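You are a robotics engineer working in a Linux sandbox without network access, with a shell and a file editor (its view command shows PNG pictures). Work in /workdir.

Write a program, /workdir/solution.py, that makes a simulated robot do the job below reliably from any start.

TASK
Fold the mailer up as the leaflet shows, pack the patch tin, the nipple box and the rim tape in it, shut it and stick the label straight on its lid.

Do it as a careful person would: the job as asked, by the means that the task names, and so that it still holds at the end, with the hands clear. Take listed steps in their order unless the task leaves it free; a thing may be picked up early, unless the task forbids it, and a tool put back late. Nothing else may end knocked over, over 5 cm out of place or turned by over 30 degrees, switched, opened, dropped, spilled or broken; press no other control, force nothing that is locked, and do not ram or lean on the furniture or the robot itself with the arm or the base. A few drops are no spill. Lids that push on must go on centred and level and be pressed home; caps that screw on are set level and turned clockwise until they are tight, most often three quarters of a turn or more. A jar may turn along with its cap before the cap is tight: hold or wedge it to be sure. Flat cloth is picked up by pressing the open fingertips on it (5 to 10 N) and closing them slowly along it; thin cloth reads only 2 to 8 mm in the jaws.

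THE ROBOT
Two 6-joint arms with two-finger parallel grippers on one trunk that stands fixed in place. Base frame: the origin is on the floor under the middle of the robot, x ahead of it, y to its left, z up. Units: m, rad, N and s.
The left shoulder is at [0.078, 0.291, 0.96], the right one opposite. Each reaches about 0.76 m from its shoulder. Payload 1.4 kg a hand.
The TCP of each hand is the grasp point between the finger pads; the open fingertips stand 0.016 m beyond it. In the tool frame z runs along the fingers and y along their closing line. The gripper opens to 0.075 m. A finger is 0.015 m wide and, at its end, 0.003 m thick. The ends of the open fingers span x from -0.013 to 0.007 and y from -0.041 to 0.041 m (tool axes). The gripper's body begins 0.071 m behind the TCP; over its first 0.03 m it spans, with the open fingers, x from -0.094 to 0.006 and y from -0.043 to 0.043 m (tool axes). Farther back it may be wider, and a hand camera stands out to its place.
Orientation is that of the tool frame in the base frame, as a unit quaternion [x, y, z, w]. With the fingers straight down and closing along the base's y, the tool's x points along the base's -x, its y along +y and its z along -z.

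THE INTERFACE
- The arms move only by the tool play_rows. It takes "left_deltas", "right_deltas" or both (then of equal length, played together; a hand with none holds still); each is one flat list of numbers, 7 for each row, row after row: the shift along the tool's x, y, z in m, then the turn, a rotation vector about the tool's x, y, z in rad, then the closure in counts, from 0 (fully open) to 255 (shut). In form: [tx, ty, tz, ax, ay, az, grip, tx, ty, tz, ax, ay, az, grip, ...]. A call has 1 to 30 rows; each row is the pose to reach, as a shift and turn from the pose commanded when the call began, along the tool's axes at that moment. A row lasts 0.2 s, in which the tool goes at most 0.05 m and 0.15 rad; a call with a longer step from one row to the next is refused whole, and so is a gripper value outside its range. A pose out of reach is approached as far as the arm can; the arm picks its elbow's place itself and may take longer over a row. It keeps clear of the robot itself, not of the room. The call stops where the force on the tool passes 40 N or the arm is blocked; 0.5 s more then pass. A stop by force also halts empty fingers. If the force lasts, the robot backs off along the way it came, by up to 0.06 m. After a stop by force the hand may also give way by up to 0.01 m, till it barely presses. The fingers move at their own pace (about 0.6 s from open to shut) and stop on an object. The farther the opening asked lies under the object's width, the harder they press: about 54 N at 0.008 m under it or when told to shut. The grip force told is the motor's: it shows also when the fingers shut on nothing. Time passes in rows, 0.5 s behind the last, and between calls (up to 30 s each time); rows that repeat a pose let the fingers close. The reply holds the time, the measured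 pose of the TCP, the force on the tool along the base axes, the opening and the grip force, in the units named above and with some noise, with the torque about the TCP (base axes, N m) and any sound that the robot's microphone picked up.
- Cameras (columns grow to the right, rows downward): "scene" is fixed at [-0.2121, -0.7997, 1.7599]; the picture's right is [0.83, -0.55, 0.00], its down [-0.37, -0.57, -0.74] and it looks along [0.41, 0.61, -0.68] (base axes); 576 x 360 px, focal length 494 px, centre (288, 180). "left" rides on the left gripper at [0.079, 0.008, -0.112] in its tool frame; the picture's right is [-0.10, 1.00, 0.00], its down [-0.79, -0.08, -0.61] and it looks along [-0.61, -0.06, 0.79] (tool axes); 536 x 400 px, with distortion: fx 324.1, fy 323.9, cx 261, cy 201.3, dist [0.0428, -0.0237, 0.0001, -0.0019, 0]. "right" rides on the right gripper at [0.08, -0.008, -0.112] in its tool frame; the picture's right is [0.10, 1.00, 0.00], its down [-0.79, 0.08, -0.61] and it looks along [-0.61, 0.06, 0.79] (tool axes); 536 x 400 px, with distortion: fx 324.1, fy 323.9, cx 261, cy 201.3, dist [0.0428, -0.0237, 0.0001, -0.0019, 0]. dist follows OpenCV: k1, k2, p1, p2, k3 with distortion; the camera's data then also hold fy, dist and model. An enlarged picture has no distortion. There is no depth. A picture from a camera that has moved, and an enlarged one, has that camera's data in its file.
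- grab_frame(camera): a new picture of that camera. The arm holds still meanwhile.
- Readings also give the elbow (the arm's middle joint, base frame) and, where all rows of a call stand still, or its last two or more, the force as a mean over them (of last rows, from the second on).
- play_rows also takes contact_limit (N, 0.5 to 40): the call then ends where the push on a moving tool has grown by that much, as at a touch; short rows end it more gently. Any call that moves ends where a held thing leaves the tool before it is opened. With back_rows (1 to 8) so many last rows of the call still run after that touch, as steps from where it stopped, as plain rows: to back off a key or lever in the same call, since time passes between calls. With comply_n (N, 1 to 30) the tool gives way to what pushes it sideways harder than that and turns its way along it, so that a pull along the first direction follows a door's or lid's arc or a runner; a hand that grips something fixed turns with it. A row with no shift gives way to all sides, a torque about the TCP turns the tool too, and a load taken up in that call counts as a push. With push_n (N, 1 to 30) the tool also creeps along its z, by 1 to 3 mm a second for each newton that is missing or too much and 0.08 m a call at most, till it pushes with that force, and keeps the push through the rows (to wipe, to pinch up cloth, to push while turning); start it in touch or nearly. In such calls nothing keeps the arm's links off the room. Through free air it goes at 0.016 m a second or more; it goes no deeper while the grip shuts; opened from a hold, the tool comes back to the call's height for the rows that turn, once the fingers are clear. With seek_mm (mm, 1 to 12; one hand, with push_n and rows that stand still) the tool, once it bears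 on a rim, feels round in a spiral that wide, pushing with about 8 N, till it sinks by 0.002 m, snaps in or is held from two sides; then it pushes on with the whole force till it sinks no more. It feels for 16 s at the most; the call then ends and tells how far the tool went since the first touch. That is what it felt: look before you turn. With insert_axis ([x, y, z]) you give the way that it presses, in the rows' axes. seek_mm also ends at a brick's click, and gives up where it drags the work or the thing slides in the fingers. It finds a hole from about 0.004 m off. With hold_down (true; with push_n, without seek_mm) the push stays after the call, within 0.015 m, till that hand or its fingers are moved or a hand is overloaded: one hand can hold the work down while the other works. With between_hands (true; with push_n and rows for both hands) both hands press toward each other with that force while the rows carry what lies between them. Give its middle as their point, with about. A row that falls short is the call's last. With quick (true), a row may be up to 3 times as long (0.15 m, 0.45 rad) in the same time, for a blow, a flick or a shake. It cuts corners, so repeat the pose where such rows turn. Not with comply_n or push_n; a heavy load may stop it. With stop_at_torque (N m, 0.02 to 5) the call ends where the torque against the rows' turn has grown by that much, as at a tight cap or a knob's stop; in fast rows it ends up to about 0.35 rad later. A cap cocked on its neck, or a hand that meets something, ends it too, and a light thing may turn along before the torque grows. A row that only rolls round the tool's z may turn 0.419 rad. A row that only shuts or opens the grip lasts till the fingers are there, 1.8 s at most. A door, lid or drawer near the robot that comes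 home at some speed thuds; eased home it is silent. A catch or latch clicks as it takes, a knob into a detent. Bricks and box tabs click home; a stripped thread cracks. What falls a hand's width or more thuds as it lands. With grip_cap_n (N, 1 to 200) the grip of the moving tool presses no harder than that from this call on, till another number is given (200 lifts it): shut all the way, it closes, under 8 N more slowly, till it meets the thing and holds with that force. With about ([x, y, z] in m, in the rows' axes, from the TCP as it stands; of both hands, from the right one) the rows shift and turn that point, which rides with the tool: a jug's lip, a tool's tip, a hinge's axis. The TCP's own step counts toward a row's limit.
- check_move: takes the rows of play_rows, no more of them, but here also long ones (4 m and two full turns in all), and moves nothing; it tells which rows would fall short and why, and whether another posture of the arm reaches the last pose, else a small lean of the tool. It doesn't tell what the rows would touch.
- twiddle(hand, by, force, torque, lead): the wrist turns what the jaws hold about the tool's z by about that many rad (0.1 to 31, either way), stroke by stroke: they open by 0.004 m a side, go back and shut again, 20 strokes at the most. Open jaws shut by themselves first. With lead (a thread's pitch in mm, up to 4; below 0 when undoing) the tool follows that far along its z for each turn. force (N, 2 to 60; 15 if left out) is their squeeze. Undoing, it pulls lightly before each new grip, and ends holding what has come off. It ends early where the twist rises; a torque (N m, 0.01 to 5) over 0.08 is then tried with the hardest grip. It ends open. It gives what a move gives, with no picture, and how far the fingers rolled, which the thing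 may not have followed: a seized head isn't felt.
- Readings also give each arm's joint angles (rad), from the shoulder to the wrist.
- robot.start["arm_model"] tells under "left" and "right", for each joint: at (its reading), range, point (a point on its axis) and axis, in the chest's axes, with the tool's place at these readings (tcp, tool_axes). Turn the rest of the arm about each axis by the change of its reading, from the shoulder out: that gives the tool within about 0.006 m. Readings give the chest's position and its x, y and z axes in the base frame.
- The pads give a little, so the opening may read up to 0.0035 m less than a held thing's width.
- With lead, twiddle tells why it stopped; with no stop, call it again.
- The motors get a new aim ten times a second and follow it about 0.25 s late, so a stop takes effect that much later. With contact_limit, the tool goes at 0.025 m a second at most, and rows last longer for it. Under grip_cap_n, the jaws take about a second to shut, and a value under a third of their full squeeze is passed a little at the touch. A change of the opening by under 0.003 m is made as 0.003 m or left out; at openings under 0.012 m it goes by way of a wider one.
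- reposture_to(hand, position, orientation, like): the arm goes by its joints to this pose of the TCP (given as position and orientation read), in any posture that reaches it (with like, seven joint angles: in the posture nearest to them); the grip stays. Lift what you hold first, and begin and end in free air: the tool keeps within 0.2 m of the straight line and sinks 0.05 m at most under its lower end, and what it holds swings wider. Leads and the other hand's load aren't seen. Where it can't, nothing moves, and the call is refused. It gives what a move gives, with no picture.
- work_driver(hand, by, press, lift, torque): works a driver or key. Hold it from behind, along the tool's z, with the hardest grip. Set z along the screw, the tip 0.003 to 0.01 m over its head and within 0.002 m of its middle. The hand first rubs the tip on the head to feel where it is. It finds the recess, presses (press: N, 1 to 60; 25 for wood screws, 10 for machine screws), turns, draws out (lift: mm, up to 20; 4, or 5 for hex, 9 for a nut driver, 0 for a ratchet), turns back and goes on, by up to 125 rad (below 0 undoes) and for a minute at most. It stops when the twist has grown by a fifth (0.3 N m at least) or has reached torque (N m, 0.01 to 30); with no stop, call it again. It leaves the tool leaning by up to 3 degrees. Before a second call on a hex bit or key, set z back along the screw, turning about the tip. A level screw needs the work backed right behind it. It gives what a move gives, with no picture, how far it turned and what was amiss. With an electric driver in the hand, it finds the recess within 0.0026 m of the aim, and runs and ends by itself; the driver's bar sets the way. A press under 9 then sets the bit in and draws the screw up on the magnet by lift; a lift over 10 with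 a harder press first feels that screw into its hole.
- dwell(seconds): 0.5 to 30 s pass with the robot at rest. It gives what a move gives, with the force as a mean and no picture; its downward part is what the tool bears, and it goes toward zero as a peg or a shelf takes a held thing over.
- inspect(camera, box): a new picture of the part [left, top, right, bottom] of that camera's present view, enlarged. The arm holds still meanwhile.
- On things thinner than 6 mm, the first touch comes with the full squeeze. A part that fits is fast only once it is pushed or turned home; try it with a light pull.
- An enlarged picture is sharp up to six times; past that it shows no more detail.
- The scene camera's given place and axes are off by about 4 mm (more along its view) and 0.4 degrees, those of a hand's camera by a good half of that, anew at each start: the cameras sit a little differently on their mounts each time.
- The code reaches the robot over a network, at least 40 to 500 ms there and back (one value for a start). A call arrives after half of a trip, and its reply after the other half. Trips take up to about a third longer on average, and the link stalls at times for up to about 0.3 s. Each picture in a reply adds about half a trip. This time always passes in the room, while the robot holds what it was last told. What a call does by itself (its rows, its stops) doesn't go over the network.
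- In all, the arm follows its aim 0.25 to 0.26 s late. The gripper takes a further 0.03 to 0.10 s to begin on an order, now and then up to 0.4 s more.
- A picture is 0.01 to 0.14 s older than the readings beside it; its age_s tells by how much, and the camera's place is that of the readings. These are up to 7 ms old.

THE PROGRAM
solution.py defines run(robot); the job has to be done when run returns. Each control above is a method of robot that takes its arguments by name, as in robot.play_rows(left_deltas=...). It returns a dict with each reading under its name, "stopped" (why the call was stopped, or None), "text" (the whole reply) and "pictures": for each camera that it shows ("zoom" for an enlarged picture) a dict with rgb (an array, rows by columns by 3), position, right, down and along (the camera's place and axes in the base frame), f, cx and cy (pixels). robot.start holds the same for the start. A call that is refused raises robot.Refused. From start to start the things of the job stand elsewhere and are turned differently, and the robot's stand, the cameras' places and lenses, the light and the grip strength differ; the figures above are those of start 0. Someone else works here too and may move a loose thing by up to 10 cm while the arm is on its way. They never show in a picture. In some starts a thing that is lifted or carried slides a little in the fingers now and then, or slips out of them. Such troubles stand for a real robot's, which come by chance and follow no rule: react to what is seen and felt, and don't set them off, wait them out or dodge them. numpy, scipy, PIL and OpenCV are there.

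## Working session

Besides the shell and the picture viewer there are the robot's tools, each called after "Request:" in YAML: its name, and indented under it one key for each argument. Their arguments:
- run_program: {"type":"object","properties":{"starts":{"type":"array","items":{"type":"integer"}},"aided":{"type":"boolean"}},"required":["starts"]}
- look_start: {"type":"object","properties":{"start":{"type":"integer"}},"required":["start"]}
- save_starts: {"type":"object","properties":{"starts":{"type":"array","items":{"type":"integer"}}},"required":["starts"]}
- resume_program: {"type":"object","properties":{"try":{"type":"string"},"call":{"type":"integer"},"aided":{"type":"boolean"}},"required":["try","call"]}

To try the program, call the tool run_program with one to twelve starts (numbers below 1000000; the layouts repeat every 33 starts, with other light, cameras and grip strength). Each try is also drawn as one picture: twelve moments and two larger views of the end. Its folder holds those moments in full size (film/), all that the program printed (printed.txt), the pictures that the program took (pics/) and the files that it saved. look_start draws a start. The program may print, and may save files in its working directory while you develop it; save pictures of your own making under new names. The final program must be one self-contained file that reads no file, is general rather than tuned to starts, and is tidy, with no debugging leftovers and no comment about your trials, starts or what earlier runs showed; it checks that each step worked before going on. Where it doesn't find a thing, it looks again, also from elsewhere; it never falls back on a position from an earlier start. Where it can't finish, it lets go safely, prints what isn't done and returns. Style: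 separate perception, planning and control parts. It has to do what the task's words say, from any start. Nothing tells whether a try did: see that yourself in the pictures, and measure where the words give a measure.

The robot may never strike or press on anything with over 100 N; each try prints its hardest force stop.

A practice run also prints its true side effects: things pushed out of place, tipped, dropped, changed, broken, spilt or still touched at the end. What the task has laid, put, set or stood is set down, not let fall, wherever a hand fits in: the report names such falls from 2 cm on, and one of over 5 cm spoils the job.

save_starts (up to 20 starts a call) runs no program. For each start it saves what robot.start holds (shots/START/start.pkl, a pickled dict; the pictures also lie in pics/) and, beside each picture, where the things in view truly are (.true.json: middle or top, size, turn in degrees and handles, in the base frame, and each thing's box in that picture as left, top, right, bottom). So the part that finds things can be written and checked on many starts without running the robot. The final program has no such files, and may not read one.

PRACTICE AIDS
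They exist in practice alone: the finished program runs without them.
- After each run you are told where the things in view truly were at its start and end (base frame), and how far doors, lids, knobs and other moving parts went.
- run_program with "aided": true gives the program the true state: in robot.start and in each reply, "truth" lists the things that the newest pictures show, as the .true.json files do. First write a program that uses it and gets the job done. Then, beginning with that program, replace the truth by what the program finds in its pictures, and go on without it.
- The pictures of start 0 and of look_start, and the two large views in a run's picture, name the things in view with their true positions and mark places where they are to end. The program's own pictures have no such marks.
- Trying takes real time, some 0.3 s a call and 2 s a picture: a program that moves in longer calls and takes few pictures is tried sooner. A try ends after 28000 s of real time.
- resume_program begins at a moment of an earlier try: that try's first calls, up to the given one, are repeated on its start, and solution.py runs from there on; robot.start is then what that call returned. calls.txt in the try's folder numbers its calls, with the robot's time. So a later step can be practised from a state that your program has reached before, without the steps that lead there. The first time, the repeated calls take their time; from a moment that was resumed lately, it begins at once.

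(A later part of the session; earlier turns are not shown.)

```bash
cd /workdir && ls && wc -l p/*.py && cat b.sh && cat x/s1.py && cat x/f1.py && cat p/a_geo.py
```

```text
__pycache__
an1.py
an2.py
an3.py
an4.py
an5.py
an6.py
b.sh
calall.pkl
cl.sh
dev.py
ed.py
geo.py
hs.py
lg.sh
off.py
outl.py
p
pics
recal.py
rect.py
rl.sh
runs
shots
solution.py
src
start0
sv.py
t1.py
t_a.py
t_b.py
t_body.py
t_body2.py
t_c.py
t_d.py
t_e.py
t_f.py
t_find.py
t_g.py
t_h.py
t_i.py
t_j.py
t_k.py
t_l.py
t_look.py
t_m.py
t_meet.py
t_meet2.py
t_n.py
t_o.py
t_p.py
t_q.py
tools.py
top.py
truth.py
v
x
   170 p/a_geo.py
   153 p/b_arm.py
   186 p/c_model.py
   153 p/d_space.py
   111 p/e_rig.py
   344 p/f_see.py
    84 p/f_things.py
    49 p/g_eyes.py
    78 p/h_plan.py
   604 p/i_strokes.py
   177 p/j_job.py
   321 p/k_fold.py
   126 p/l_steps.py
    17 p/z_run.py
  2573 total
#!/bin/bash
cd /workdir; cat p/[a-y]_*.py dev.py "$@" > solution.py; python3 -m py_compile solution.py

def sweep(self, stroke, force, linger):
    rig, arm, there = self.rig, stroke.arm, stroke["there"]; tell("sweep", stroke)
    push = np.array([shape.frame(stroke.panel)[:3, 1] for shape in stroke.shapes_in("there")])
    with self.held(stroke.hold):
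        state(self, stroke.hold.arm, "hold")
        self.reach(stroke)
        rig.trim(arm, stroke["in"][0], 0.002)
        rig.move(arm, stroke["under"], there[0], speed=0.04); state(self, arm, "under"); shot(self, "under", w=0.3)
        P = arm.pushing(there, push * force * np.linspace(0.2, 1, len(there))[:, None])
        for k in range(1, len(P), 2):
            rig.move(arm, P[k:k + 2], speed=0.06); state(self, arm, "%.0f" % stroke.shapes_in("there")[min(k + 1, len(P) - 1)][stroke.panel]); state(self, stroke.hold.arm, "   hold"); shot(self, "k%d" % k, w=0.3)
@guarded
def run(robot):
    b = begin(robot); b.look()
    b.pinch(b.planned(Planner.front_start, (0.38, 0.02)))
    sweep(b, b.planned(Planner.front_sweep, (0.38, 0.02)), 5, 6)

@guarded
def run(robot):
    b = begin(robot); b.look(); steps(b)
"""Folds a mailer, packs three spares in it, shuts it and labels it.

Parts: geometry, models (arm, mailer, free space), control, perception, planning, and the job itself.
Lengths are in metres; fold angles are in degrees, all other angles in radians.
"""
import contextlib
import copy
import itertools
from functools import partial

import cv2
import numpy as np
from scipy.spatial import cKDTree
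from scipy.spatial.transform import Rotation

MM = 0.001
EX, EY, EZ = np.eye(3)


class Trouble(Exception):
    """A step did not work out."""


class NoRoom(Trouble):
    """The hands cannot get at the work."""


# ---------------------------------------------------------------- geometry (all of it takes arrays of things)

def vec(*parts):
    return np.stack(np.broadcast_arrays(*parts), -1).astype(float)


def dot(a, b):
    return np.sum(a * b, -1)


def norm(a):
    return np.linalg.norm(a, axis=-1)


def unit(a):
    return np.asarray(a, float) / (norm(a)[..., None] + 1e-12)


def sind(degrees):
    return np.sin(np.radians(degrees))


def cosd(degrees):
    return np.cos(np.radians(degrees))


def rot(turn):
    turn = np.asarray(turn, float)
    return Rotation.from_rotvec(turn.reshape(-1, 3)).as_matrix().reshape(turn.shape[:-1] + (3, 3))


def rotvec(R):
    return Rotation.from_matrix(R.reshape(-1, 3, 3)).as_rotvec().reshape(R.shape[:-2] + (3,))


def pose(position=(0, 0, 0), R=np.eye(3)):
    position = np.asarray(position, float)
    T = np.zeros(np.broadcast_shapes(position.shape[:-1], R.shape[:-2]) + (4, 4))
    T[..., :3, :3], T[..., :3, 3], T[..., 3, 3] = R, position, 1
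    return T


def shift(x=0.0, y=0.0, z=0.0):
    return pose(vec(x, y, z))


def turn(axis, degrees):
    return pose(R=rot(np.radians(degrees)[..., None] * axis))


def inv(T):
    R = np.swapaxes(T[..., :3, :3], -1, -2)
    return pose(-(R @ T[..., :3, 3:])[..., 0], R)


def place(T, point):
    """One point for each pose."""
    return (T[..., :3, :3] @ np.asarray(point, float)[..., None])[..., 0] + T[..., :3, 3]


def apply(T, points):
    """A list of points for each pose."""
    return points @ np.swapaxes(T[..., :3, :3], -1, -2) + T[..., None, :3, 3]


def twist(x):
    return pose(x[..., :3], rot(x[..., 3:]))


def untwist(T):
    return np.concatenate([T[..., :3, 3], rotvec(T[..., :3, :3])], -1)


def axes(z, toward):
    """The orientation with this z whose x leans toward the given direction."""
    z = unit(z)
    x = unit(toward - z * dot(np.asarray(toward, float), z)[..., None])
    z = np.broadcast_to(z, x.shape)
    return np.stack([x, np.cross(z, x), z], -1)


def heading(T):
    return np.degrees(np.arctan2(T[..., 1, 0], T[..., 0, 0]))


def wrap(degrees, period=360):
    return (degrees + period / 2) % period - period / 2


def gap(A, B):
    """Distance and angle between poses."""
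    x = untwist(inv(A) @ B)
    return norm(x[..., :3]), norm(x[..., 3:])


def blend(A, B, share):
    return A @ twist(np.asarray(share, float)[..., None] * untwist(inv(A) @ B))


def grid(*ranges):
    """All combinations of the values, as one array for each range."""
    return np.array(list(itertools.product(*ranges)), float).reshape(-1, len(ranges)).T


def rim_points(polygon, step):
    """Points along a closed polygon's sides, and each side's direction."""
    points, ways = [], []
    for a, b in zip(polygon, np.roll(polygon, -1, 0)):
        count = max(1, round(norm(b - a) / step))
        points += [a + (b - a) * (i + 0.5) / count for i in range(count)]
        ways += [unit(b - a)] * count
    return np.array(points), np.array(ways)


def inside(polygon, points):
    """Which of the plane points lie within the polygon."""
    result = np.zeros(points.shape[:-1], bool)
    x, y = points[..., 0], points[..., 1]
    for (ax, ay), (bx, by) in zip(polygon, np.roll(polygon, -1, 0)):
        if ay != by:
            result ^= ((ay > y) != (by > y)) & (x < ax + (y - ay) * (bx - ax) / (by - ay))
    return result


def block_points(T, size, step=0.015):
    """Points on the top and sides of a block that stands on the origin of T."""
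    points = grid(*[np.linspace(-s / 2, s / 2, max(2, round(s / step) + 1)) for s in size]).T
    outer = (np.abs(points[:, :2]) > np.array(size[:2]) / 2 - 1e-6).any(1) | (points[:, 2] > size[2] / 2 - 1e-6)
    return apply(T, points[outer] + [0, 0, size[2] / 2])


def settle(misses, x, soft, rounds=3):
    """Least squares that heeds misses beyond `soft` less and less; gives the solution and its misses."""
    for _ in range(rounds):
        miss = misses(x)
        J, step = np.stack([(misses(x + 1e-6 * e) - miss) / 1e-6 for e in np.eye(len(x))], 1), 0 * x
        weight = np.ones(len(miss))
        for _ in range(15):
            step = -np.linalg.solve((J.T * weight) @ J, J.T @ (weight * miss))
            weight = 1 / (1 + ((miss + J @ step) / soft) ** 2)
        x = x + step
    return x, misses(x)
```

```bash
cd /workdir && cat p/e_rig.py && cat dev.py 2>/dev/null || cat p/dev.py
```

```text
# ---------------------------------------------------------------- control

ROW = 0.2


class Rig:
    """Moves both arms along paths of true hand poses."""

    def __init__(self, robot):
        self.robot = robot
        self.left, self.right = self.arms = [Arm(side, robot.start) for side in ("left", "right")]
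        self.clicks = 0

    def other(self, arm):
        return self.right if arm is self.left else self.left

    def take(self, reply):
        """Takes a reply's readings and sounds in."""
        for arm in self.arms:
            arm.read(reply)
        self.clicks += sum(line.count("click") for line in reply["text"].splitlines() if line.startswith("heard:"))
        return reply

    @staticmethod
    def paced(arm, stations, speed, spin):
        """Rows of motor angles from the first station through the others, at an even pace."""
        q = np.vstack(stations)
        q = np.vstack([np.linspace(a, b, 1 + int(np.abs(b - a).max() / 0.04), endpoint=False) for a, b in zip(q, q[1:])] + [q[-1]])
        T = arm.linkage.forward(q)[0]
        distance, angle = gap(T[:-1], T[1:])
        cost = np.maximum.reduce([distance / speed, angle / spin, np.abs(np.diff(q, axis=0)).max(1) / 0.9, 0 * angle + 1e-6])
        clock = np.r_[0, np.cumsum(cost)]
        ticks = np.linspace(0, clock[-1], 1 + int(np.ceil(clock[-1] / ROW)))[1:]
        return np.stack([np.interp(ticks, clock, joint) for joint in q.T], 1)

    def play(self, arm, track, openings=None, **options):
        """Plays rows of motor angles. That card slips out of the jaws only matters where they are meant to be shut on it,
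        and that a row falls short only where it is far from the end."""
        track = np.asarray(track)
        openings = np.clip(np.broadcast_to(arm.opening if openings is None else openings, len(track)), 0, OPEN)
        while len(track):
            q, opening = track[:30], openings[:30]
            steps = untwist(inv(arm.linkage.forward(arm.aim_q)[0]) @ arm.linkage.forward(q)[0])
            reply = self.take(self.robot.play_rows(**{arm.side + "_deltas": np.c_[steps, 255 * (1 - opening / OPEN)].ravel().tolist()}, **options))
            stopped, short = reply["stopped"], re.search(r"row (\d+):[^)]*short by", reply["text"])
            done = np.abs(q - arm.q).max(1).argmin() + 1 if stopped else int(short[1]) if short else len(q)
            arm.aim_q, arm.opening = arm.q if stopped else q[done - 1], float(opening[done - 1])
            arm.trail += list(q[:done])
            if short and gap(arm.aim, arm.true(track[-1]))[0] > 0.015:
                raise Trouble(f"the {arm.side} hand falls short")
            if short or (stopped and "contact_limit" in options):
                return
            if stopped and not ("left the tool" in stopped and arm.opening > 0 and arm.load is None):
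                raise Trouble(stopped.split(";")[0])
            track, openings = track[done:], openings[done:]

    def realign(self, arm):
        """Rows count from the robot's own aim, which a stop leaves somewhere near; in free air this sets it exactly again."""
        T = arm.linkage.forward(arm.aim_q)[0]
        distance, angle = gap(arm.at, arm.aim)
        if distance > 0.0025 or angle > 0.015:
            with contextlib.suppress(self.robot.Refused):
                self.take(self.robot.reposture_to(hand=arm.side, position=T[:3, 3].tolist(), like=arm.angles,
                                                  orientation=Rotation.from_matrix(T[:3, :3]).as_quat().tolist()))

    def rows(self, arm, stations, speed=0.08, spin=0.6):
        """Rows that take the hand along straight lines through the poses."""
        T = np.concatenate([arm.aim[None], np.reshape(stations, (-1, 4, 4))])
        distance, angle = gap(T[:-1], T[1:])
        counts = 1 + np.maximum(distance / 0.015, angle / 0.08).astype(int)
        q = arm.solve(np.concatenate([blend(a, b, np.arange(1, n + 1) / n) for a, b, n in zip(T, T[1:], counts)]))
        if arm.linkage.room(q[-1]) < -0.1 or arm.linkage.room(q).min() < -0.15:
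            raise Trouble(f"the {arm.side} hand cannot reach {np.round(T[-1, :3, 3], 3)}")
        return self.paced(arm, [arm.aim_q, q], speed, spin)

    def move(self, arm, *stations, speed=0.08, spin=0.6, opening=None, **options):
        rows = self.rows(arm, np.concatenate([np.reshape(T, (-1, 4, 4)) for T in stations]), speed, spin)
        self.play(arm, rows, opening, **options)

    def trim(self, arm, T, within=0.001):
        """Makes up for what the soft joints leave between the hand and the pose; gives that allowance."""
        for _ in range(3):
            miss = arm.solve(T) - arm.q
            if norm(place(arm.at, TIP) - place(T, TIP)) < within and gap(arm.at, T)[1] < 0.02:
                break
            self.play(arm, [arm.aim_q + 0.8 * miss])
        return arm.aim @ inv(T)

    def swing(self, arm, legs, opening=None):
        """Goes by the joints along a route's legs, fast only on the middle one; the fingers move on that one too."""
        rows, openings, arm.trail = [arm.aim_q], [], [arm.aim_q]
        for leg, speed, width in zip(legs, (0.06, 0.2, 0.05), (None, opening, opening)):
            if np.abs(np.array(leg) - rows[-1]).max() > 1e-6 or leg is legs[1]:
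                rows += list(self.paced(arm, [rows[-1], *leg], speed, 0.68))
                openings += [arm.opening if width is None else width] * (len(rows) - 1 - len(openings))
        self.play(arm, rows[1:], openings)

    def retreat(self, arm, length=0.06):
        """Goes back by so much along the way that the hand came."""
        if arm.trail:
            way = np.array(arm.trail[::-1])
            far = np.flatnonzero(gap(arm.true(way), arm.at)[0] > length)
            self.play(arm, self.paced(arm, [arm.aim_q, way[:far[0] + 1 if len(far) else None]], 0.06, 0.5))

    def grip(self, arm, opening, **options):
        self.play(arm, [arm.aim_q], opening, **options)

    def wait(self, seconds):
        self.take(self.robot.dwell(seconds=seconds))


import pickle, time
np.set_printoptions(precision=1, suppress=True, linewidth=200)
exec(open('/workdir/truth.py').read())
class Spy:
    def __init__(self, robot):
        self._r = robot; self.start = robot.start; self.Refused = robot.Refused; self.n = 0; self.truth = {}; self.last = []; self.t = 0
        self._note(robot.start)
    def _note(self, r):
        if r.get("pictures") and r.get("truth") is not None:
            self.last = r["truth"]
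            for t in self.last: self.truth[t["name"]] = t
        self.t = r.get("time", self.t)
    def __getattr__(self, name):
        def call(**kw):
            r = getattr(self._r, name)(**kw); self.n += 1; self._note(r)
            if r.get("stopped") and name != "check_move": print(f"  [{self.n}] stopped:", r["stopped"])
            if name in ("play_rows", "reposture_to", "dwell"):
                for l in r["text"].split("\n"):
                    if not l.startswith(("left_", "right_", "time:", "chest ", "left joints allow", "right joints allow", "stopped", "stops so far")): print(f"  [{self.n}] TEXT", l[:300])
            return r
        return call
def freeze(o, seen=None):
    seen = {} if seen is None else seen
    if id(o) in seen: return ("@", id(o))
    if isinstance(o, Spy) or type(o).__name__ == "Dummy": return ("robot",)
    if type(o).__name__ in globals() and hasattr(o, "__dict__") and not isinstance(o, type):
        seen[id(o)] = o
        return ("obj", id(o), type(o).__name__, freeze(o.__dict__, seen))
    if isinstance(o, dict): return ("dict", [(freeze(k, seen), freeze(v, seen)) for k, v in o.items()])
    if isinstance(o, (list, tuple)): return (type(o).__name__, [freeze(v, seen) for v in o])
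    return ("val", o)
def thaw(f, robot, seen=None):
    seen = {} if seen is None else seen
    k = f[0]
    if k == "@": return seen[f[1]]
    if k == "robot": return robot
    if k == "val": return f[1]
    if k == "obj":
        cls = globals()["Job" if f[2] in ("Bench",) and "Job" in globals() else f[2]]
        o = seen[f[1]] = cls.__new__(cls); o.__dict__.update(thaw(f[3], robot, seen)); return o
    if k == "dict": return {thaw(a, robot, seen): thaw(b, robot, seen) for a, b in f[1]}
    return (list if k == "list" else tuple)(thaw(v, robot, seen) for v in f[1])
def save(b, name, quiet=False):
    wide = b.eyes.wide; b.eyes.wide = View.__new__(View); b.eyes.wide.__dict__.update({k: v for k, v in wide.__dict__.items() if k in ("T", "f", "centre", "dist", "size")})
    pickle.dump((b.rig.robot.n, freeze(b)), open(name + ".pkl", "wb")); b.eyes.wide = wide
    if not quiet: print("SAVED", name, "after call", b.rig.robot.n, "t=%.0f" % b.rig.robot.t)
def restore(robot, path):
    n, f = pickle.load(open(path if path[0] == "/" else "/workdir/runs/" + path, "rb")); robot.n = n
    return thaw(f, robot)
NSHOT = [0]
def shot(b, label, at=None, w=0.2, arm=None):
    """Picture for me; returns the true mailer."""
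    NSHOT[0] += 1
    at = place(b.mailer.T, np.array([0, 0, 0.04]) if at is None else np.array(at) * MM)
    v = b.eyes.hand(arm) if arm else b.eyes.scene(at[None], w * 0.62)
    cv2.imwrite(f"s{NSHOT[0]:02d}_{label}.png", v.rgb[:, :, ::-1])
    t = true_mailer(b.rig.robot.last, b.mailer)
    listed = {crease_of(x["name"]) for x in b.rig.robot.last if "now" in x}
    print(f"  [{b.rig.robot.n}] {label}: true", " ".join(f"{tag(c)}={t[c]:.0f}" for c in CREASES if c in listed and abs(t[c]) > 2), show(t, 999))
    return t
def state(b, arm, label="", point=TIP):
    Mi = inv(b.mailer.T); tip = lambda T: place(Mi @ T, point) * 1e3
    print(f"  [{b.rig.robot.n}] {label} {arm.side[0]} tip", tip(arm.at), "aim-at", tip(arm.aim) - tip(arm.at), "F", Mi[:3, :3] @ arm.force, "w %.1f sq %.0f" % (arm.width * 1e3, arm.squeeze))
def pack_view(v):
    d = dict(v.__dict__); d.pop("tan"); d.pop("warmth"); d["rgb"] = cv2.imencode(".png", v.rgb)[1]; d["hidden"] = cv2.imencode(".png", v.hidden)[1]; return d
def unpack_view(d):
    v = View.__new__(View); v.__dict__.update(d); v.rgb = cv2.imdecode(d["rgb"], 1); v.hidden = cv2.imdecode(d["hidden"], 0)
    red, _, blue = cv2.split(cv2.GaussianBlur(v.rgb.astype(np.float32), (0, 0), 0.7)); v.tan, v.warmth = red - blue, (red - blue) / (red + 10); return v
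MISFIT = [0]; AID = False; VERBOSE = False; SHOTS = True
def keepview(v, label):
    NSHOT[0] += 1; cv2.imwrite(f"s{NSHOT[0]:02d}_{label}.png", v.rgb[:, :, ::-1]); pickle.dump(pack_view(v), open(f"s{NSHOT[0]:02d}_{label}.view", "wb"))
def lshot(b, label, P, arm=None, w=0.09):
    NSHOT[0] += 1
    v = b.eyes.hand(arm) if arm else b.eyes.scene(P[None], w)
    cv2.imwrite(f"s{NSHOT[0]:02d}_{label}.png", v.rgb[:, :, ::-1])
    t = [t for t in b.rig.robot.last if t["name"] == "label"]
    if t and not arm:
        t = t[0]; Mi = inv(b.mailer.T)
        print("  ", label, "true label", place(Mi, t["centre"]) * 1e3, "yaw %.1f" % wrap(t["yaw"] - heading(b.mailer.T)), t["tilt"], t["foot_top_z"])
def _wrap(cls, name, after=None, before=None):
    f = getattr(cls, name)
    def g(self, *a, **k):
        if before: before(self, *a, **k)
        r = f(self, *a, **k)
        if after: after(self, r, *a, **k)
        return r
    setattr(cls, name, g)
LAST = {}
def _tracked(b, r): LAST["track"], LAST["guess"] = r, b.mailer
def _before_look(b, *w): b.rig.robot.truth = {}
def _looked(b, r, *worked):
    spy, guess, track = b.rig.robot, LAST["guess"], LAST["track"]; NSHOT[0] += 1
    cv2.imwrite(f"s{NSHOT[0]:02d}_look.png", track.views[0].rgb[:, :, ::-1])
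    true = {crease_of(x["name"]): x["now"] for x in spy.truth.values() if "now" in x and x["name"].startswith("mailer")}
    pickle.dump(([pack_view(v) for v in track.views], guess.__dict__, b.mailer.__dict__, true, worked), open(f"s{NSHOT[0]:02d}_look.look", "wb"))
    wrong = {c: v for c, v in true.items() if abs(v - b.mailer[c]) > 6 and c not in b.firm}
    print(f"[{spy.n}] t={spy.t:.0f} s{NSHOT[0]}:", show(b.mailer.bent(dict.fromkeys(b.firm, 0)), 3), "%.2f" % track.share(PANELS), "WRONG " + " ".join(f"{tag(c)}={v:.0f}" for c, v in wrong.items()) if wrong else "")
    if AID: b.mailer = b.mailer.bent({c: v for c, v in true.items() if c not in b.firm})
    if SHOTS: save(b, "s%02d" % NSHOT[0], True)
def _waited(rig, r, seconds):
    b = LAST.get("job")
    if b and seconds >= 2 and SHOTS: shot(b, "wait")
_wrap(Bench, "track", _tracked); _wrap(Bench, "look", _looked, _before_look); _wrap(Rig, "wait", _waited)
for _n in ("shove", "pinch", "sweep", "lead", "roll", "crimp", "tuck", "transfer", "peel", "tap"):
    _wrap(Hands, _n, None, lambda b, s, *a, _n=_n, **k: tell(_n, s))
def begin(robot):
    b = LAST["job"] = Job(Spy(robot)); b.survey(); print("misfit %.2f" % MISFIT[0]); b.scout()
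    pickle.dump(([pack_view(v) for v in b.scouted], b.space.things), open("scout.views", "wb")); b.scouted = None
    return b
def auto(robot, *paths):
    def off(p):
        b = restore(Spy(robot), p + ".pkl")
        return sum(norm(arm.linkage.forward(arm.q)[0][:3, 3] - robot.start[arm.side + "_position"]) for arm in b.rig.arms)
    path = min(paths, key=off); print("from", path, "%.4f" % off(path))
    b = LAST["job"] = restore(Spy(robot), path + ".pkl"); b.planner = Planner(b.space, b.rig.arms); NSHOT[0] = 0
    return b
def layout(n):
    import json
    out = {}
    for c in ("scene", "left", "right"):
        d = json.load(open(f"/workdir/shots/{n % 33}/pics/000_{c}.true.json"))
        for t in (d if isinstance(d, list) else d["things"]): out[t["name"]] = t
    return list(out.values())
def keep(b, name):
    b.eyes.scene(b.mailer.points()); save(b, name)
def desc(s): return '%s %s %s room %.0f' % (s.arm.side, tag(s.panel), [round(v, 3) if abs(v) < 1 else round(v) for v in s.x.tolist()], s.room * 1e3)
def tell(what, s): print(what, desc(s), "| " + desc(s.hold) if s.hold else "", show(s.shapes[-1], 999) if gap(s.shapes[0].T, s.shapes[-1].T)[0] > 0.005 else "")
import builtins, traceback
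def print(*a, **k):
    with open("log.txt", "a") as f: builtins.print(*a, **k, file=f)
def guarded(f):
    def run(robot):
        t0 = time.time()
        try: f(robot)
        except Exception as e: print(traceback.format_exc()[-900:]); builtins.print("FAILED", repr(e))
        builtins.print("real %.0f s, cpu %.0f s" % (time.time() - t0, time.process_time()))
    return run

def items(b):
    for n in ("rim tape", "nipple box", "patch tin"):
        t = b.rig.robot.truth.get(n)
        if t: print("   ", n, place(inv(b.mailer.T), t["centre"]) * 1e3, "yaw %.0f" % wrap(t["yaw"] - heading(b.mailer.T), 180), "tilt", t["tilt"])
def steps(b, first=None):
    names = ["raise_front", "raise_back", "turn_ears_in", "roll_sides", "pack", "crease_lid", "shut", "stick_label"]
    for name in names[names.index(first or names[0]):]:
        print("==", name); getattr(b, name)(); builtins.print(name, end=" ")
    b.rest_both(); print("== DONE"); builtins.print("DONE")
BOX = {"front": 89, "back": 90, **{(k, s): v for s in SIDES for k, v in (("front ear", 90), ("back ear", 90), ("outer", 90), ("top", 80), ("inner", 100))}}
def _took(rig, r, reply):
    b = LAST.get("job")
    if b and b.mailer and (("short by" in reply["text"]) or (reply.get("stopped") and "passed its limit" in reply["stopped"])):
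        for arm in rig.arms: state(b, arm, "STOP")
        shot(b, "STOP", w=0.4)
_wrap(Rig, "take", _took)
```

```bash
cd /workdir && sed -i 's/^import itertools$/import itertools\nimport re/' p/a_geo.py && ./b.sh x/s1.py && cat p/k_fold.py p/l_steps.py p/z_run.py
```

```text
class Hands(Bench):
    """The ways to move and bend the card, the spares and the label."""

    def planned(self, plan, wish):
        """What the plan gives for the mailer where it lies, or else after it was moved to a better place."""
        for _ in range(4):
            stroke = plan(self.planner, self.mailer)
            if stroke:
                return stroke
            self.relocate(plan, np.array([*wish, -90]))
        raise NoRoom("the hands find no room for the work")

    def relocate(self, plan, wish):
        """Slides the mailer to a place near the wished one where the plan has room to spare."""
        mailer, planner, slide = self.mailer, self.planner, Slide(self.mailer, self.space)
        how, work = (planner.carry, partial(self.lead, linger=0, sink=0.004)) if mailer["front"] > 60 else (planner.shove, self.shove)
        model = plan(Planner(Space(TABLE), planner.arms), mailer.bent({}, slide.poses(wish)))
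        places = slide.places(wish, np.vstack([np.zeros((0, 3))] + [stroke.swept() for stroke in (model, model and model.hold) if stroke]))
        for need, count in ((0.009, 25), (0.006, 60), (0.004, 120)):
            planner.need = need
            stroke = first(plan(planner, mailer.bent({}, slide.poses(goal))) and how(mailer, slide.way(goal)) for goal in places[:count])
            planner.need = 0.004
            if stroke:
                return work(stroke)
        raise NoRoom("there is no place on the table where the hands reach the work")

    def reach(self, stroke):
        """Takes the hand to where the stroke begins; an idle hand that is in its way goes to rest first."""
        arm, T = stroke.arm, stroke.poses
        if self.holder is None and self.space.arm_margin(arm, arm.solve(T), T, max(stroke.openings), self.others(arm)).min() < 0.03:
            self.rest(self.rig.other(arm))
        self.go(arm, T[0], stroke.openings[0])
        if self.holder is None:
            self.confirm()

    def let_go(self):
        """Frees the hands after a mishap. What a hand carries is first taken back and set down."""
        rig, self.holder = self.rig, None
        for arm in rig.arms:
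            with contextlib.suppress(Trouble):
                if arm.load is not None and arm.width > 0.02:
                    rig.retreat(arm, np.inf)
                    rig.move(arm, shift(z=TABLE - apply(arm.at, arm.load)[:, 2].min()) @ arm.at, contact_limit=10)
                arm.load = None
                if arm.opening < arm.width - MM:
                    rig.grip(arm, arm.width + 0.012)
                if self.space.margin(arm, arm.at, arm.opening, self.obstacles(), spare=0.05) < 0.015:
                    rig.retreat(arm)

    def shove(self, stroke):
        """Presses on the flat card and drags it along."""
        rig, arm, down = self.rig, stroke.arm, stroke["down"]
        drag = 6 * unit(np.gradient(place(down, TIP), axis=0) * [1, 1, 0]) * np.linspace(0.5, 1, len(down))[:, None]
        self.reach(stroke)
        rig.move(arm, down[0], arm.pushing(down[0], -8 * EZ), speed=0.04)
        rig.move(arm, arm.pushing(down, drag - 8 * EZ), speed=0.06, spin=0.3)
        self.mailer = stroke.shapes[-1]
        rig.move(arm, arm.at, shift(z=0.05) @ down[-1])
        self.look()

    @contextlib.contextmanager
    def held(self, hold):
        """One hand presses the mailer on the table while the other works."""
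        rig, arm, T = self.rig, hold.arm, hold["down"][0]
        self.reach(hold)
        rig.move(arm, T, arm.pushing(T, -12 * EZ), speed=0.04)
        self.holder = arm
        yield
        self.holder = None
        rig.move(arm, T, hold["in"])

    @contextlib.contextmanager
    def gripped(self, hold):
        """One hand holds the mailer by a wall while the other works."""
        rig, arm = self.rig, hold.arm
        self.reach(hold)
        rig.trim(arm, hold["in"][0], 0.002)
        rig.move(arm, hold["over"], speed=0.04)
        rig.trim(arm, hold["over"][0])
        rig.grip(arm, 0, grip_cap_n=30)
        rig.move(arm, hold["there"][0], speed=0.03, spin=0.3)
        self.holder = arm
        yield
        self.holder = None
        rig.move(arm, hold["there"][-1])
        rig.grip(arm, hold.opening("out"))
        rig.move(arm, hold["out"])

    def pinch(self, stroke):
        """Raises a lying panel: it is squeezed between its edge and its crease, and the hand rolls over."""
        rig, arm, roll, span = self.rig, stroke.arm, stroke["roll"], stroke.opening("in")
        pivot = min(span / 2 * EY, -span / 2 * EY, key=lambda side: place(roll[-1], side)[2])
        pressed = arm.pushing(roll, -11 * EZ, TIP + pivot * np.r_[0.5, np.ones(len(roll) - 1)][:, None])
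        self.reach(stroke)
        rig.move(arm, shift(z=0.004) @ stroke["down"][0], speed=0.05)
        rig.trim(arm, shift(z=0.004) @ stroke["down"][0])
        rig.move(arm, arm.pushing(stroke["down"], -4 * EZ), pressed[0], speed=0.03)
        rig.grip(arm, 0, grip_cap_n=8)
        rig.move(arm, pressed[1:], spin=0.4)
        rig.wait(2)
        rig.move(arm, roll[-1])
        rig.grip(arm, span)
        rig.move(arm, shift(z=0.04) @ arm.aim)
        self.mailer = self.mailer.bent({stroke.panel: sprung(stroke.shapes[-1][stroke.panel])})
        self.look(stroke.panel)

    def sweep(self, stroke, force, linger):
        """Pushes a panel over with the shut fingers while the other hand holds the mailer."""
        rig, arm, there = self.rig, stroke.arm, stroke["there"]
        push = np.array([shape.frame(stroke.panel)[:3, 1] for shape in stroke.shapes_in("there")])
        with self.held(stroke.hold):
            self.reach(stroke)
            rig.trim(arm, stroke["in"][0], 0.002)
            rig.move(arm, stroke["under"], there[0], speed=0.04)
            rig.move(arm, arm.pushing(there, push * force * np.linspace(0.2, 1, len(there))[:, None]), speed=0.06)
            rig.wait(linger)
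            rig.move(arm, stroke["back"])
            rig.move(arm, arm.aim @ shift(z=-0.03))
        self.mailer = self.mailer.bent({stroke.panel: sprung(stroke.shapes_in("there")[-1][stroke.panel])})
        self.look(stroke.panel)

    def lead(self, stroke, linger, sink=0.0):
        """Takes a panel by its faces, leads it along the stroke, or so much lower, and lets it go."""
        rig, arm, there = self.rig, stroke.arm, shift(z=-sink) @ stroke["there"]
        with self.gripped(stroke.hold) if stroke.hold else contextlib.nullcontext():
            self.reach(stroke)
            rig.trim(arm, stroke["in"][0], 0.002)
            rig.move(arm, stroke["over"], speed=0.04)
            rig.move(arm, stroke["there"][0], opening=0, grip_cap_n=30, speed=0.03)
            rig.move(arm, there, speed=0.07, spin=0.5)
            rig.trim(arm, there[-1], 0.003 + sink)
            if linger:
                rig.wait(linger)
                rig.move(arm, stroke["back"], speed=0.1)
            rig.grip(arm, stroke.opening("open"))
            rig.move(arm, stroke["out"])
        self.mailer = stroke.shapes[-1]
        self.look(*lineage(stroke.panel))

    def follow(self, stroke, *stages, exact=False):
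        """Goes through stages in which the jaws' opening changes from station to station."""
        rig, arm, allowance = self.rig, stroke.arm, np.eye(4)
        for name, T, opening in zip(stroke.stages, stroke.poses, stroke.openings):
            if name in stages:
                rows = rig.rows(arm, allowance @ T, 0.06)
                rig.play(arm, rows, np.linspace(arm.opening, opening, len(rows) + 1)[1:], grip_cap_n=25)
                if exact:
                    allowance = rig.trim(arm, T, 0.002)
                if VERBOSE: state(self, arm, name); shot(self, name, (0, 0, 90), 0.26)  # dev

    def roll(self, stroke):
        """Raises a side wall and rolls its top and inner wall over the ears."""
        rig, arm, hold, side = self.rig, stroke.arm, stroke.hold, stroke.panel[1]
        start, raised, upright = hold["there"]
        with self.gripped(hold):
            if stroke.shapes[0].T[2, 3] > self.mailer.T[2, 3] + MM:
                rig.move(hold.arm, raised, speed=0.03, spin=0.2)
            self.reach(stroke)
            rig.trim(arm, stroke["in"][0], 0.002)
            if "under" in stroke.stages:
                rig.move(arm, stroke["under"], stroke["lift"], speed=0.04)
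            rig.move(hold.arm, hold.arm.pushing(start, -5 * EZ), speed=0.03, spin=0.2)
            self.follow(stroke, "over")
            rig.move(hold.arm, hold.arm.pushing(upright, -5 * EZ), speed=0.03, spin=0.2)
            self.follow(stroke, "bend")
            shot(self, "before")  # dev
            clicked = "home" in stroke.stages and self.seat_tabs(stroke)
            self.follow(stroke, "out")
            shot(self, "out")  # dev
        shot(self, "let go")  # dev
        self.mailer = hold.shapes[-1] if clicked else self.mailer.bent(rolled(side, 50, 106 if "home" in stroke.stages else 40))
        self.look(*lineage(stroke.panel), "front", "back")

    def seat_tabs(self, stroke):
        """Closes the doubled wall while rising, so that its tabs ride over the floor. Then the inner finger alone strokes
        them down into their slots. Tells whether they have clicked."""
        rig, arm, (high,), (home,) = self.rig, stroke.arm, stroke["high"], stroke["home"]
        outward = stroke.shapes[0].crease(("outer", stroke.panel[1]))[:3, 0]
        rig.clicks = 0
        allowance = rig.trim(arm, stroke["bend"][-1], 0.002)
        state(self, arm); shot(self, "trimmed")  # dev
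        for push in (3, 5, 7):
            rig.move(arm, allowance @ high, speed=0.01, opening=0.005, grip_cap_n=200)
            state(self, arm); shot(self, "closed")  # dev
            if rig.clicks < 2:
                rig.move(arm, arm.pushing(home, push * outward - 6 * EZ), speed=0.02, contact_limit=25)
                state(self, arm); shot(self, "loaded")  # dev
                rig.grip(arm, stroke.opening("home"))
                state(self, arm); shot(self, "dragged")  # dev
            if rig.clicks > 1:
                break
        rig.move(arm, allowance @ high, opening=0.02, speed=0.03)
        return rig.clicks > 0

    def crimp(self, stroke):
        """Folds a wing far over, onto the lid, so that it springs back to square."""
        rig, arm = self.rig, stroke.arm
        with self.gripped(stroke.hold):
            self.reach(stroke)
            rig.trim(arm, stroke["in"][0], 0.002)
            self.follow(stroke, "over")
            rig.wait(3)
            rig.grip(arm, stroke.opening("out"))
            rig.move(arm, stroke["out"], speed=0.06)
        self.mailer = stroke.shapes[-1]
        self.look(stroke.panel)

    def tuck(self, stroke):
        """Brings the lid down with its flap behind the front wall."""
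        rig, arm = self.rig, stroke.arm
        self.reach(stroke)
        rig.trim(arm, stroke["in"][0], 0.002)
        self.follow(stroke, "over", "pinch", "shut", exact=True)
        rig.move(arm, arm.pushing(stroke["shut"][-1], -6 * EZ), speed=0.02)
        rig.wait(3)
        rig.move(arm, stroke["shut"][-1], stroke["out"])
        self.mailer = stroke.shapes[-1]
        self.look("lid", "flap")

    def still_there(self, name, top, arm):
        """Makes sure that a spare or the label lies where it was seen, now that the hand has come."""
        pattern, spot = PATTERNS[name], top[:3, 3]
        found = [pattern.find([view], pattern.area(spot, 0.01)) for view in (self.eyes.hand(arm), self.eyes.scene(spot[None], 0.12))]
        print("still", name, [((T[:2, 3] - spot[:2]) * 1000, round(float(score), 2)) for T, score in found])  # dev
        if not any(score > 0.6 * SURE and norm(T[:3, 3] - spot) < 0.016 for T, score in found):
            raise Trouble(f"the {name} has been moved")

    def transfer(self, stroke, spare):
        """Takes a spare up and sets it down."""
        rig, arm, pick, down = self.rig, stroke.arm, stroke["pick"][0], stroke["set"][0]
        self.reach(stroke)
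        rig.trim(arm, stroke["in"][0], 0.002)
        shot(self, "in", arm=arm)  # dev
        self.still_there(spare.name, spare.top, arm)
        rig.move(arm, shift(z=0.004) @ pick, speed=0.04)
        rig.trim(arm, pick)
        rig.grip(arm, 0, grip_cap_n=14)
        state(self, arm, "picked")  # dev
        rig.move(arm, stroke["lift"])
        self.check_grip(arm, spare)
        arm.load = apply(inv(pick), spare.points())
        self.space.things.pop(spare.name)
        self.go(arm, stroke["above"][0])
        rig.move(arm, stroke["down"][0])
        allowance = rig.trim(arm, stroke["down"][0])
        self.check_grip(arm, spare)
        rig.move(arm, allowance @ stroke["down"][1:], speed=0.05)
        allowance = rig.trim(arm, shift(z=0.004) @ down)
        rig.move(arm, allowance @ shift(z=-0.001) @ down, speed=0.02)
        state(self, arm, "set"); shot(self, "set")  # dev
        rig.grip(arm, arm.width + 0.009)
        arm.load, spare.T = None, down @ inv(pick) @ spare.T
        rig.move(arm, allowance @ stroke["out"], speed=0.06)

    @staticmethod
    def check_grip(arm, spare):
        if arm.width < spare.size[1] - 0.012:
            raise Trouble(f"the {spare.name} is not in the jaws")

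    def peel(self, stroke):
        """Takes the label by a corner and peels it off the feeder; gives the allowance for the arm's sag."""
        rig, arm = self.rig, stroke.arm
        self.reach(stroke)
        rig.trim(arm, stroke["in"][0])
        self.still_there("label", self.label, arm)
        rig.move(arm, stroke["take"][0], speed=0.03)
        allowance = rig.trim(arm, stroke["take"][0])
        rig.grip(arm, 0, grip_cap_n=30)
        rig.wait(1)
        rig.move(arm, allowance @ stroke["peel"], speed=0.02, spin=0.2)
        lshot(self, "peeled", place(arm.at, TIP), w=0.13); lshot(self, "peeled", None, arm)  # dev

    def lay(self, stroke):
        """Lays the held label on the lid, again and again till the other hand sees it in its place; gives its pose."""
        rig, arm, goal = self.rig, stroke.arm, label_place(self.mailer)
        pattern = label_pattern(goal[2, 3], stroke.side)
        self.holder, arm.load = arm, apply(inv(stroke["lay"][-1]) @ goal, vec(*rim_points(SQUARE * LABEL, 0.02)[0].T, 0))
        self.go(arm, stroke["above"][0])
        arm.load, amends = None, np.eye(4)
        for tries_left in (3, 2, 1, 0):
            for T in amends @ np.concatenate([stroke["above"], stroke["lay"]]):
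                rig.move(arm, T, speed=0.025, spin=0.2)
                rig.trim(arm, T)
            view = self.overlook(goal[:3, 3], arm=rig.other(arm))
            seen, score = pattern.find([view], pattern.area(goal[:3, 3], 0.04))
            lshot(self, "laid", goal[:3, 3], w=0.11); keepview(view, "laid"); print("laid", untwist(inv(goal) @ seen) * [1e3, 1e3, 1e3, 0, 0, 57.3], "%.2f" % score)  # dev
            if score < 0.6 * SURE:
                raise Trouble("the label is not in the hand")
            miss = untwist(inv(goal) @ seen)
            if not tries_left or (np.abs(miss[[0, 1, 5]]) < [0.007, 0.003, 0.035]).all():
                return seen
            rig.move(arm, amends @ stroke["lay"][::-1], amends @ stroke["above"][::-1], speed=0.025, spin=0.2)
            amends = goal @ inv(seen) @ amends

    @contextlib.contextmanager
    def pressed(self, arm, above, down):
        """The fingertips press on the label meanwhile."""
        self.rig.move(arm, above)
        allowance = self.rig.trim(arm, above, 0.002)
        self.rig.move(arm, allowance @ down, allowance @ arm.pushing(down, -6 * EZ), speed=0.035)
        yield
        self.rig.move(arm, allowance @ down, allowance @ above)

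    def release(self, stroke):
        """The other hand presses the laid label's far side on, and the hand that holds it slides off."""
        rig, arm, hold = self.rig, stroke.arm, stroke.hold
        self.reach(hold)
        with self.pressed(hold.arm, hold["in"][0], hold["down"][0]):
            rig.grip(arm, stroke.opening("open"))
            rig.move(arm, arm.aim @ shift(z=-0.045), speed=0.02)
            lshot(self, "released", label_place(self.mailer)[:3, 3], w=0.11)  # dev
        self.holder = None
        self.rest_both()

    def tap(self, stroke):
        self.reach(stroke)
        for above, down in zip(stroke["in"], stroke["down"]):
            with self.pressed(stroke.arm, above, down):
                self.rig.wait(0.5)


class Job(Hands):
    """The steps of the leaflet. Each is repeated until the cameras show that it is done."""

    def attempt(self, work):
        """Does a piece of work. After a mishap it frees the hands, looks at the mailer and tells what went wrong."""
        try:
            work()
            return ""
        except Trouble as trouble:
            print("TROUBLE", trouble)  # dev
            self.let_go()
            self.look()
            return f" ({trouble})"

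    def until(self, failure, done, work, tries=4):
        cause = ""
        for _ in range(tries):
            if done():
                return
            cause = self.attempt(work) or cause
        if not done():
            raise Trouble(failure + cause)

    def raise_front(self):
        wish = 0.38, 0.02

        def sweep():
            self.sweep(self.planned(Planner.front_sweep, wish), 5, 6)

        self.until("the front wall does not come off the table", lambda: self.mailer["front"] > 13,
                   lambda: self.pinch(self.planned(Planner.front_start, wish)), 7)
        self.until("the front wall does not stay up", lambda: self.mailer["front"] > 70, sweep)
        if self.mailer["front"] < 85:
            self.attempt(sweep)

    def raise_back(self):
        wish = 0.33, 0.03

        def ear():
            return max(BACK_EARS, key=lambda name: self.mailer[name])

        self.until("no back ear comes off the table", lambda: self.mailer[ear()] > 13 or self.mailer["back"] > 20,
                   lambda: self.pinch(self.planned(Planner.back_start, wish)), 7)
        self.until("the back wall does not rise", lambda: self.mailer["back"] > 36,
                   lambda: self.lead(self.planned(partial(Planner.back_lift, ear=ear()), wish), 6), 5)
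        self.until("the back wall does not stay up", lambda: self.mailer["back"] > 70,
                   lambda: self.lead(self.planned(partial(Planner.back_fold, ear=ear()), wish), 6))

    def turn_ears_in(self):
        for ear in BACK_EARS + FRONT_EARS:
            self.until("an ear does not stay in", lambda: self.mailer[ear] > 62,
                       lambda: self.sweep(self.planned(partial(Planner.ear_sweep, ear=ear), (0.37, 0.02)), 1, 2))

    def roll_sides(self):
        for side in SIDES:
            self.until("a side wall does not click home", lambda: self.mailer["outer", side] > 76,
                       lambda: self.roll(self.planned(partial(Planner.roll, side=side), (0.38, 0.02 * side))), 6)
            self.firm |= finished(side)
            self.mailer = self.mailer.bent(self.firm)
        self.firm |= {"front": 89, "back": 90}
        self.mailer = self.mailer.bent(self.firm)

    def pack(self):
        for spare in self.spares.values():
            self.until(f"the {spare.name} is not in the mailer", partial(self.packed, spare), partial(self.fetch, spare), 5)
            self.space.things.pop(spare.name)

    def packed(self, spare):
        """Looks for the spare; tells whether it lies in the mailer, clear of where the wings and the flap will be."""
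        self.locate(spare.name, spare.T)
        items(self)  # dev
        within = inside(PACKING_ROOM, apply(inv(self.mailer.T), spare.points())[:, :2])
        return within.all() or (within.any() and not self.planner.pack(self.mailer, spare))

    def fetch(self, spare):
        """Puts a spare in its slot; one that lies awkwardly for that is first laid down anew."""
        wish = 0.36, -0.03
        try:
            stroke = self.planned(partial(Planner.pack, spare=spare), wish)
        except NoRoom:
            stroke = self.planner.turn_spare(self.mailer, spare, self.mailer.bent({}, shift(*wish, self.mailer.T[2, 3]) @ turn(EZ, -90)))
        self.transfer(stroke, spare)
        self.look()

    def crease_lid(self):
        wish = 0.385, -0.11
        for side in SIDES:
            wing = "wing", side
            self.until("a wing does not fold", lambda: self.mailer[wing] > 30,
                       lambda: self.lead(self.planned(partial(Planner.wing_fold, wing=wing), wish), 1))
            self.until("a wing does not stay folded", lambda: self.mailer[wing] > 78,
                       lambda: self.crimp(self.planned(partial(Planner.crimp, wing=wing), wish)))
        self.until("the flap does not fold", lambda: self.mailer["flap"] > 42, lambda: self.lead(self.planned(Planner.flap_fold, wish), 3))

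    def shut(self):
        """Shuts the lid at a place where the label can then be put on."""
        self.locate("label", self.label)
        self.rest_both()
        self.until("the lid does not stay shut", lambda: self.mailer["lid"] > 76,
                   lambda: self.tuck(self.planned(partial(Planner.last_tuck, label=self.label), (0.38, 0.02))))
        self.firm |= SHUT
        self.mailer = self.mailer.bent(self.firm)

    def stick_label(self):
        def take():
            self.locate("label", self.label)
            self.rest_both()
            stroke = self.planner.labelling(self.mailer, self.label)
            if not stroke:
                raise Trouble("the hands find no way to take the label")
            self.peel(stroke)
            laid.append(self.lay(stroke))
            self.release(stroke)

        laid = []
        self.until("the label does not get onto the lid", lambda: laid, take, 3)
        self.tap(self.planner.rubbing(self.mailer, laid[0]))
        self.look()
        goal = label_place(self.mailer)
        pattern = label_pattern(goal[2, 3])
        seen, score = pattern.find([self.overlook(goal[:3, 3])], pattern.area(goal[:3, 3], 0.03))
        lshot(self, "end", goal[:3, 3]); print("label", untwist(inv(goal) @ seen) * [1e3, 1e3, 1e3, 0, 0, 57.3], "%.2f" % score)  # dev
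        if score < SURE or gap(seen, goal)[0] > 0.015 or gap(seen, goal)[1] > 0.1:
            raise Trouble("the label does not sit straight on the lid")


def run(robot):
    job = Job(robot)
    steps = [("find the things", job.survey), ("find the things", job.scout), ("raise the front wall", job.raise_front),
             ("raise the back wall", job.raise_back), ("turn the ears in", job.turn_ears_in), ("roll the side walls", job.roll_sides),
             ("pack the spares", job.pack), ("fold the wings and the flap", job.crease_lid), ("shut the lid", job.shut),
             ("stick the label on", job.stick_label)]
    for index, (_, step) in enumerate(steps):
        try:
            step()
        except (Trouble, robot.Refused) as trouble:
            print(f"Stopped: {trouble}. Not done: {', '.join(dict.fromkeys(name for name, _ in steps[index:]))}.")
            break
    with contextlib.suppress(Trouble, robot.Refused):
        job.let_go()
        job.rest_both(high=True)
```

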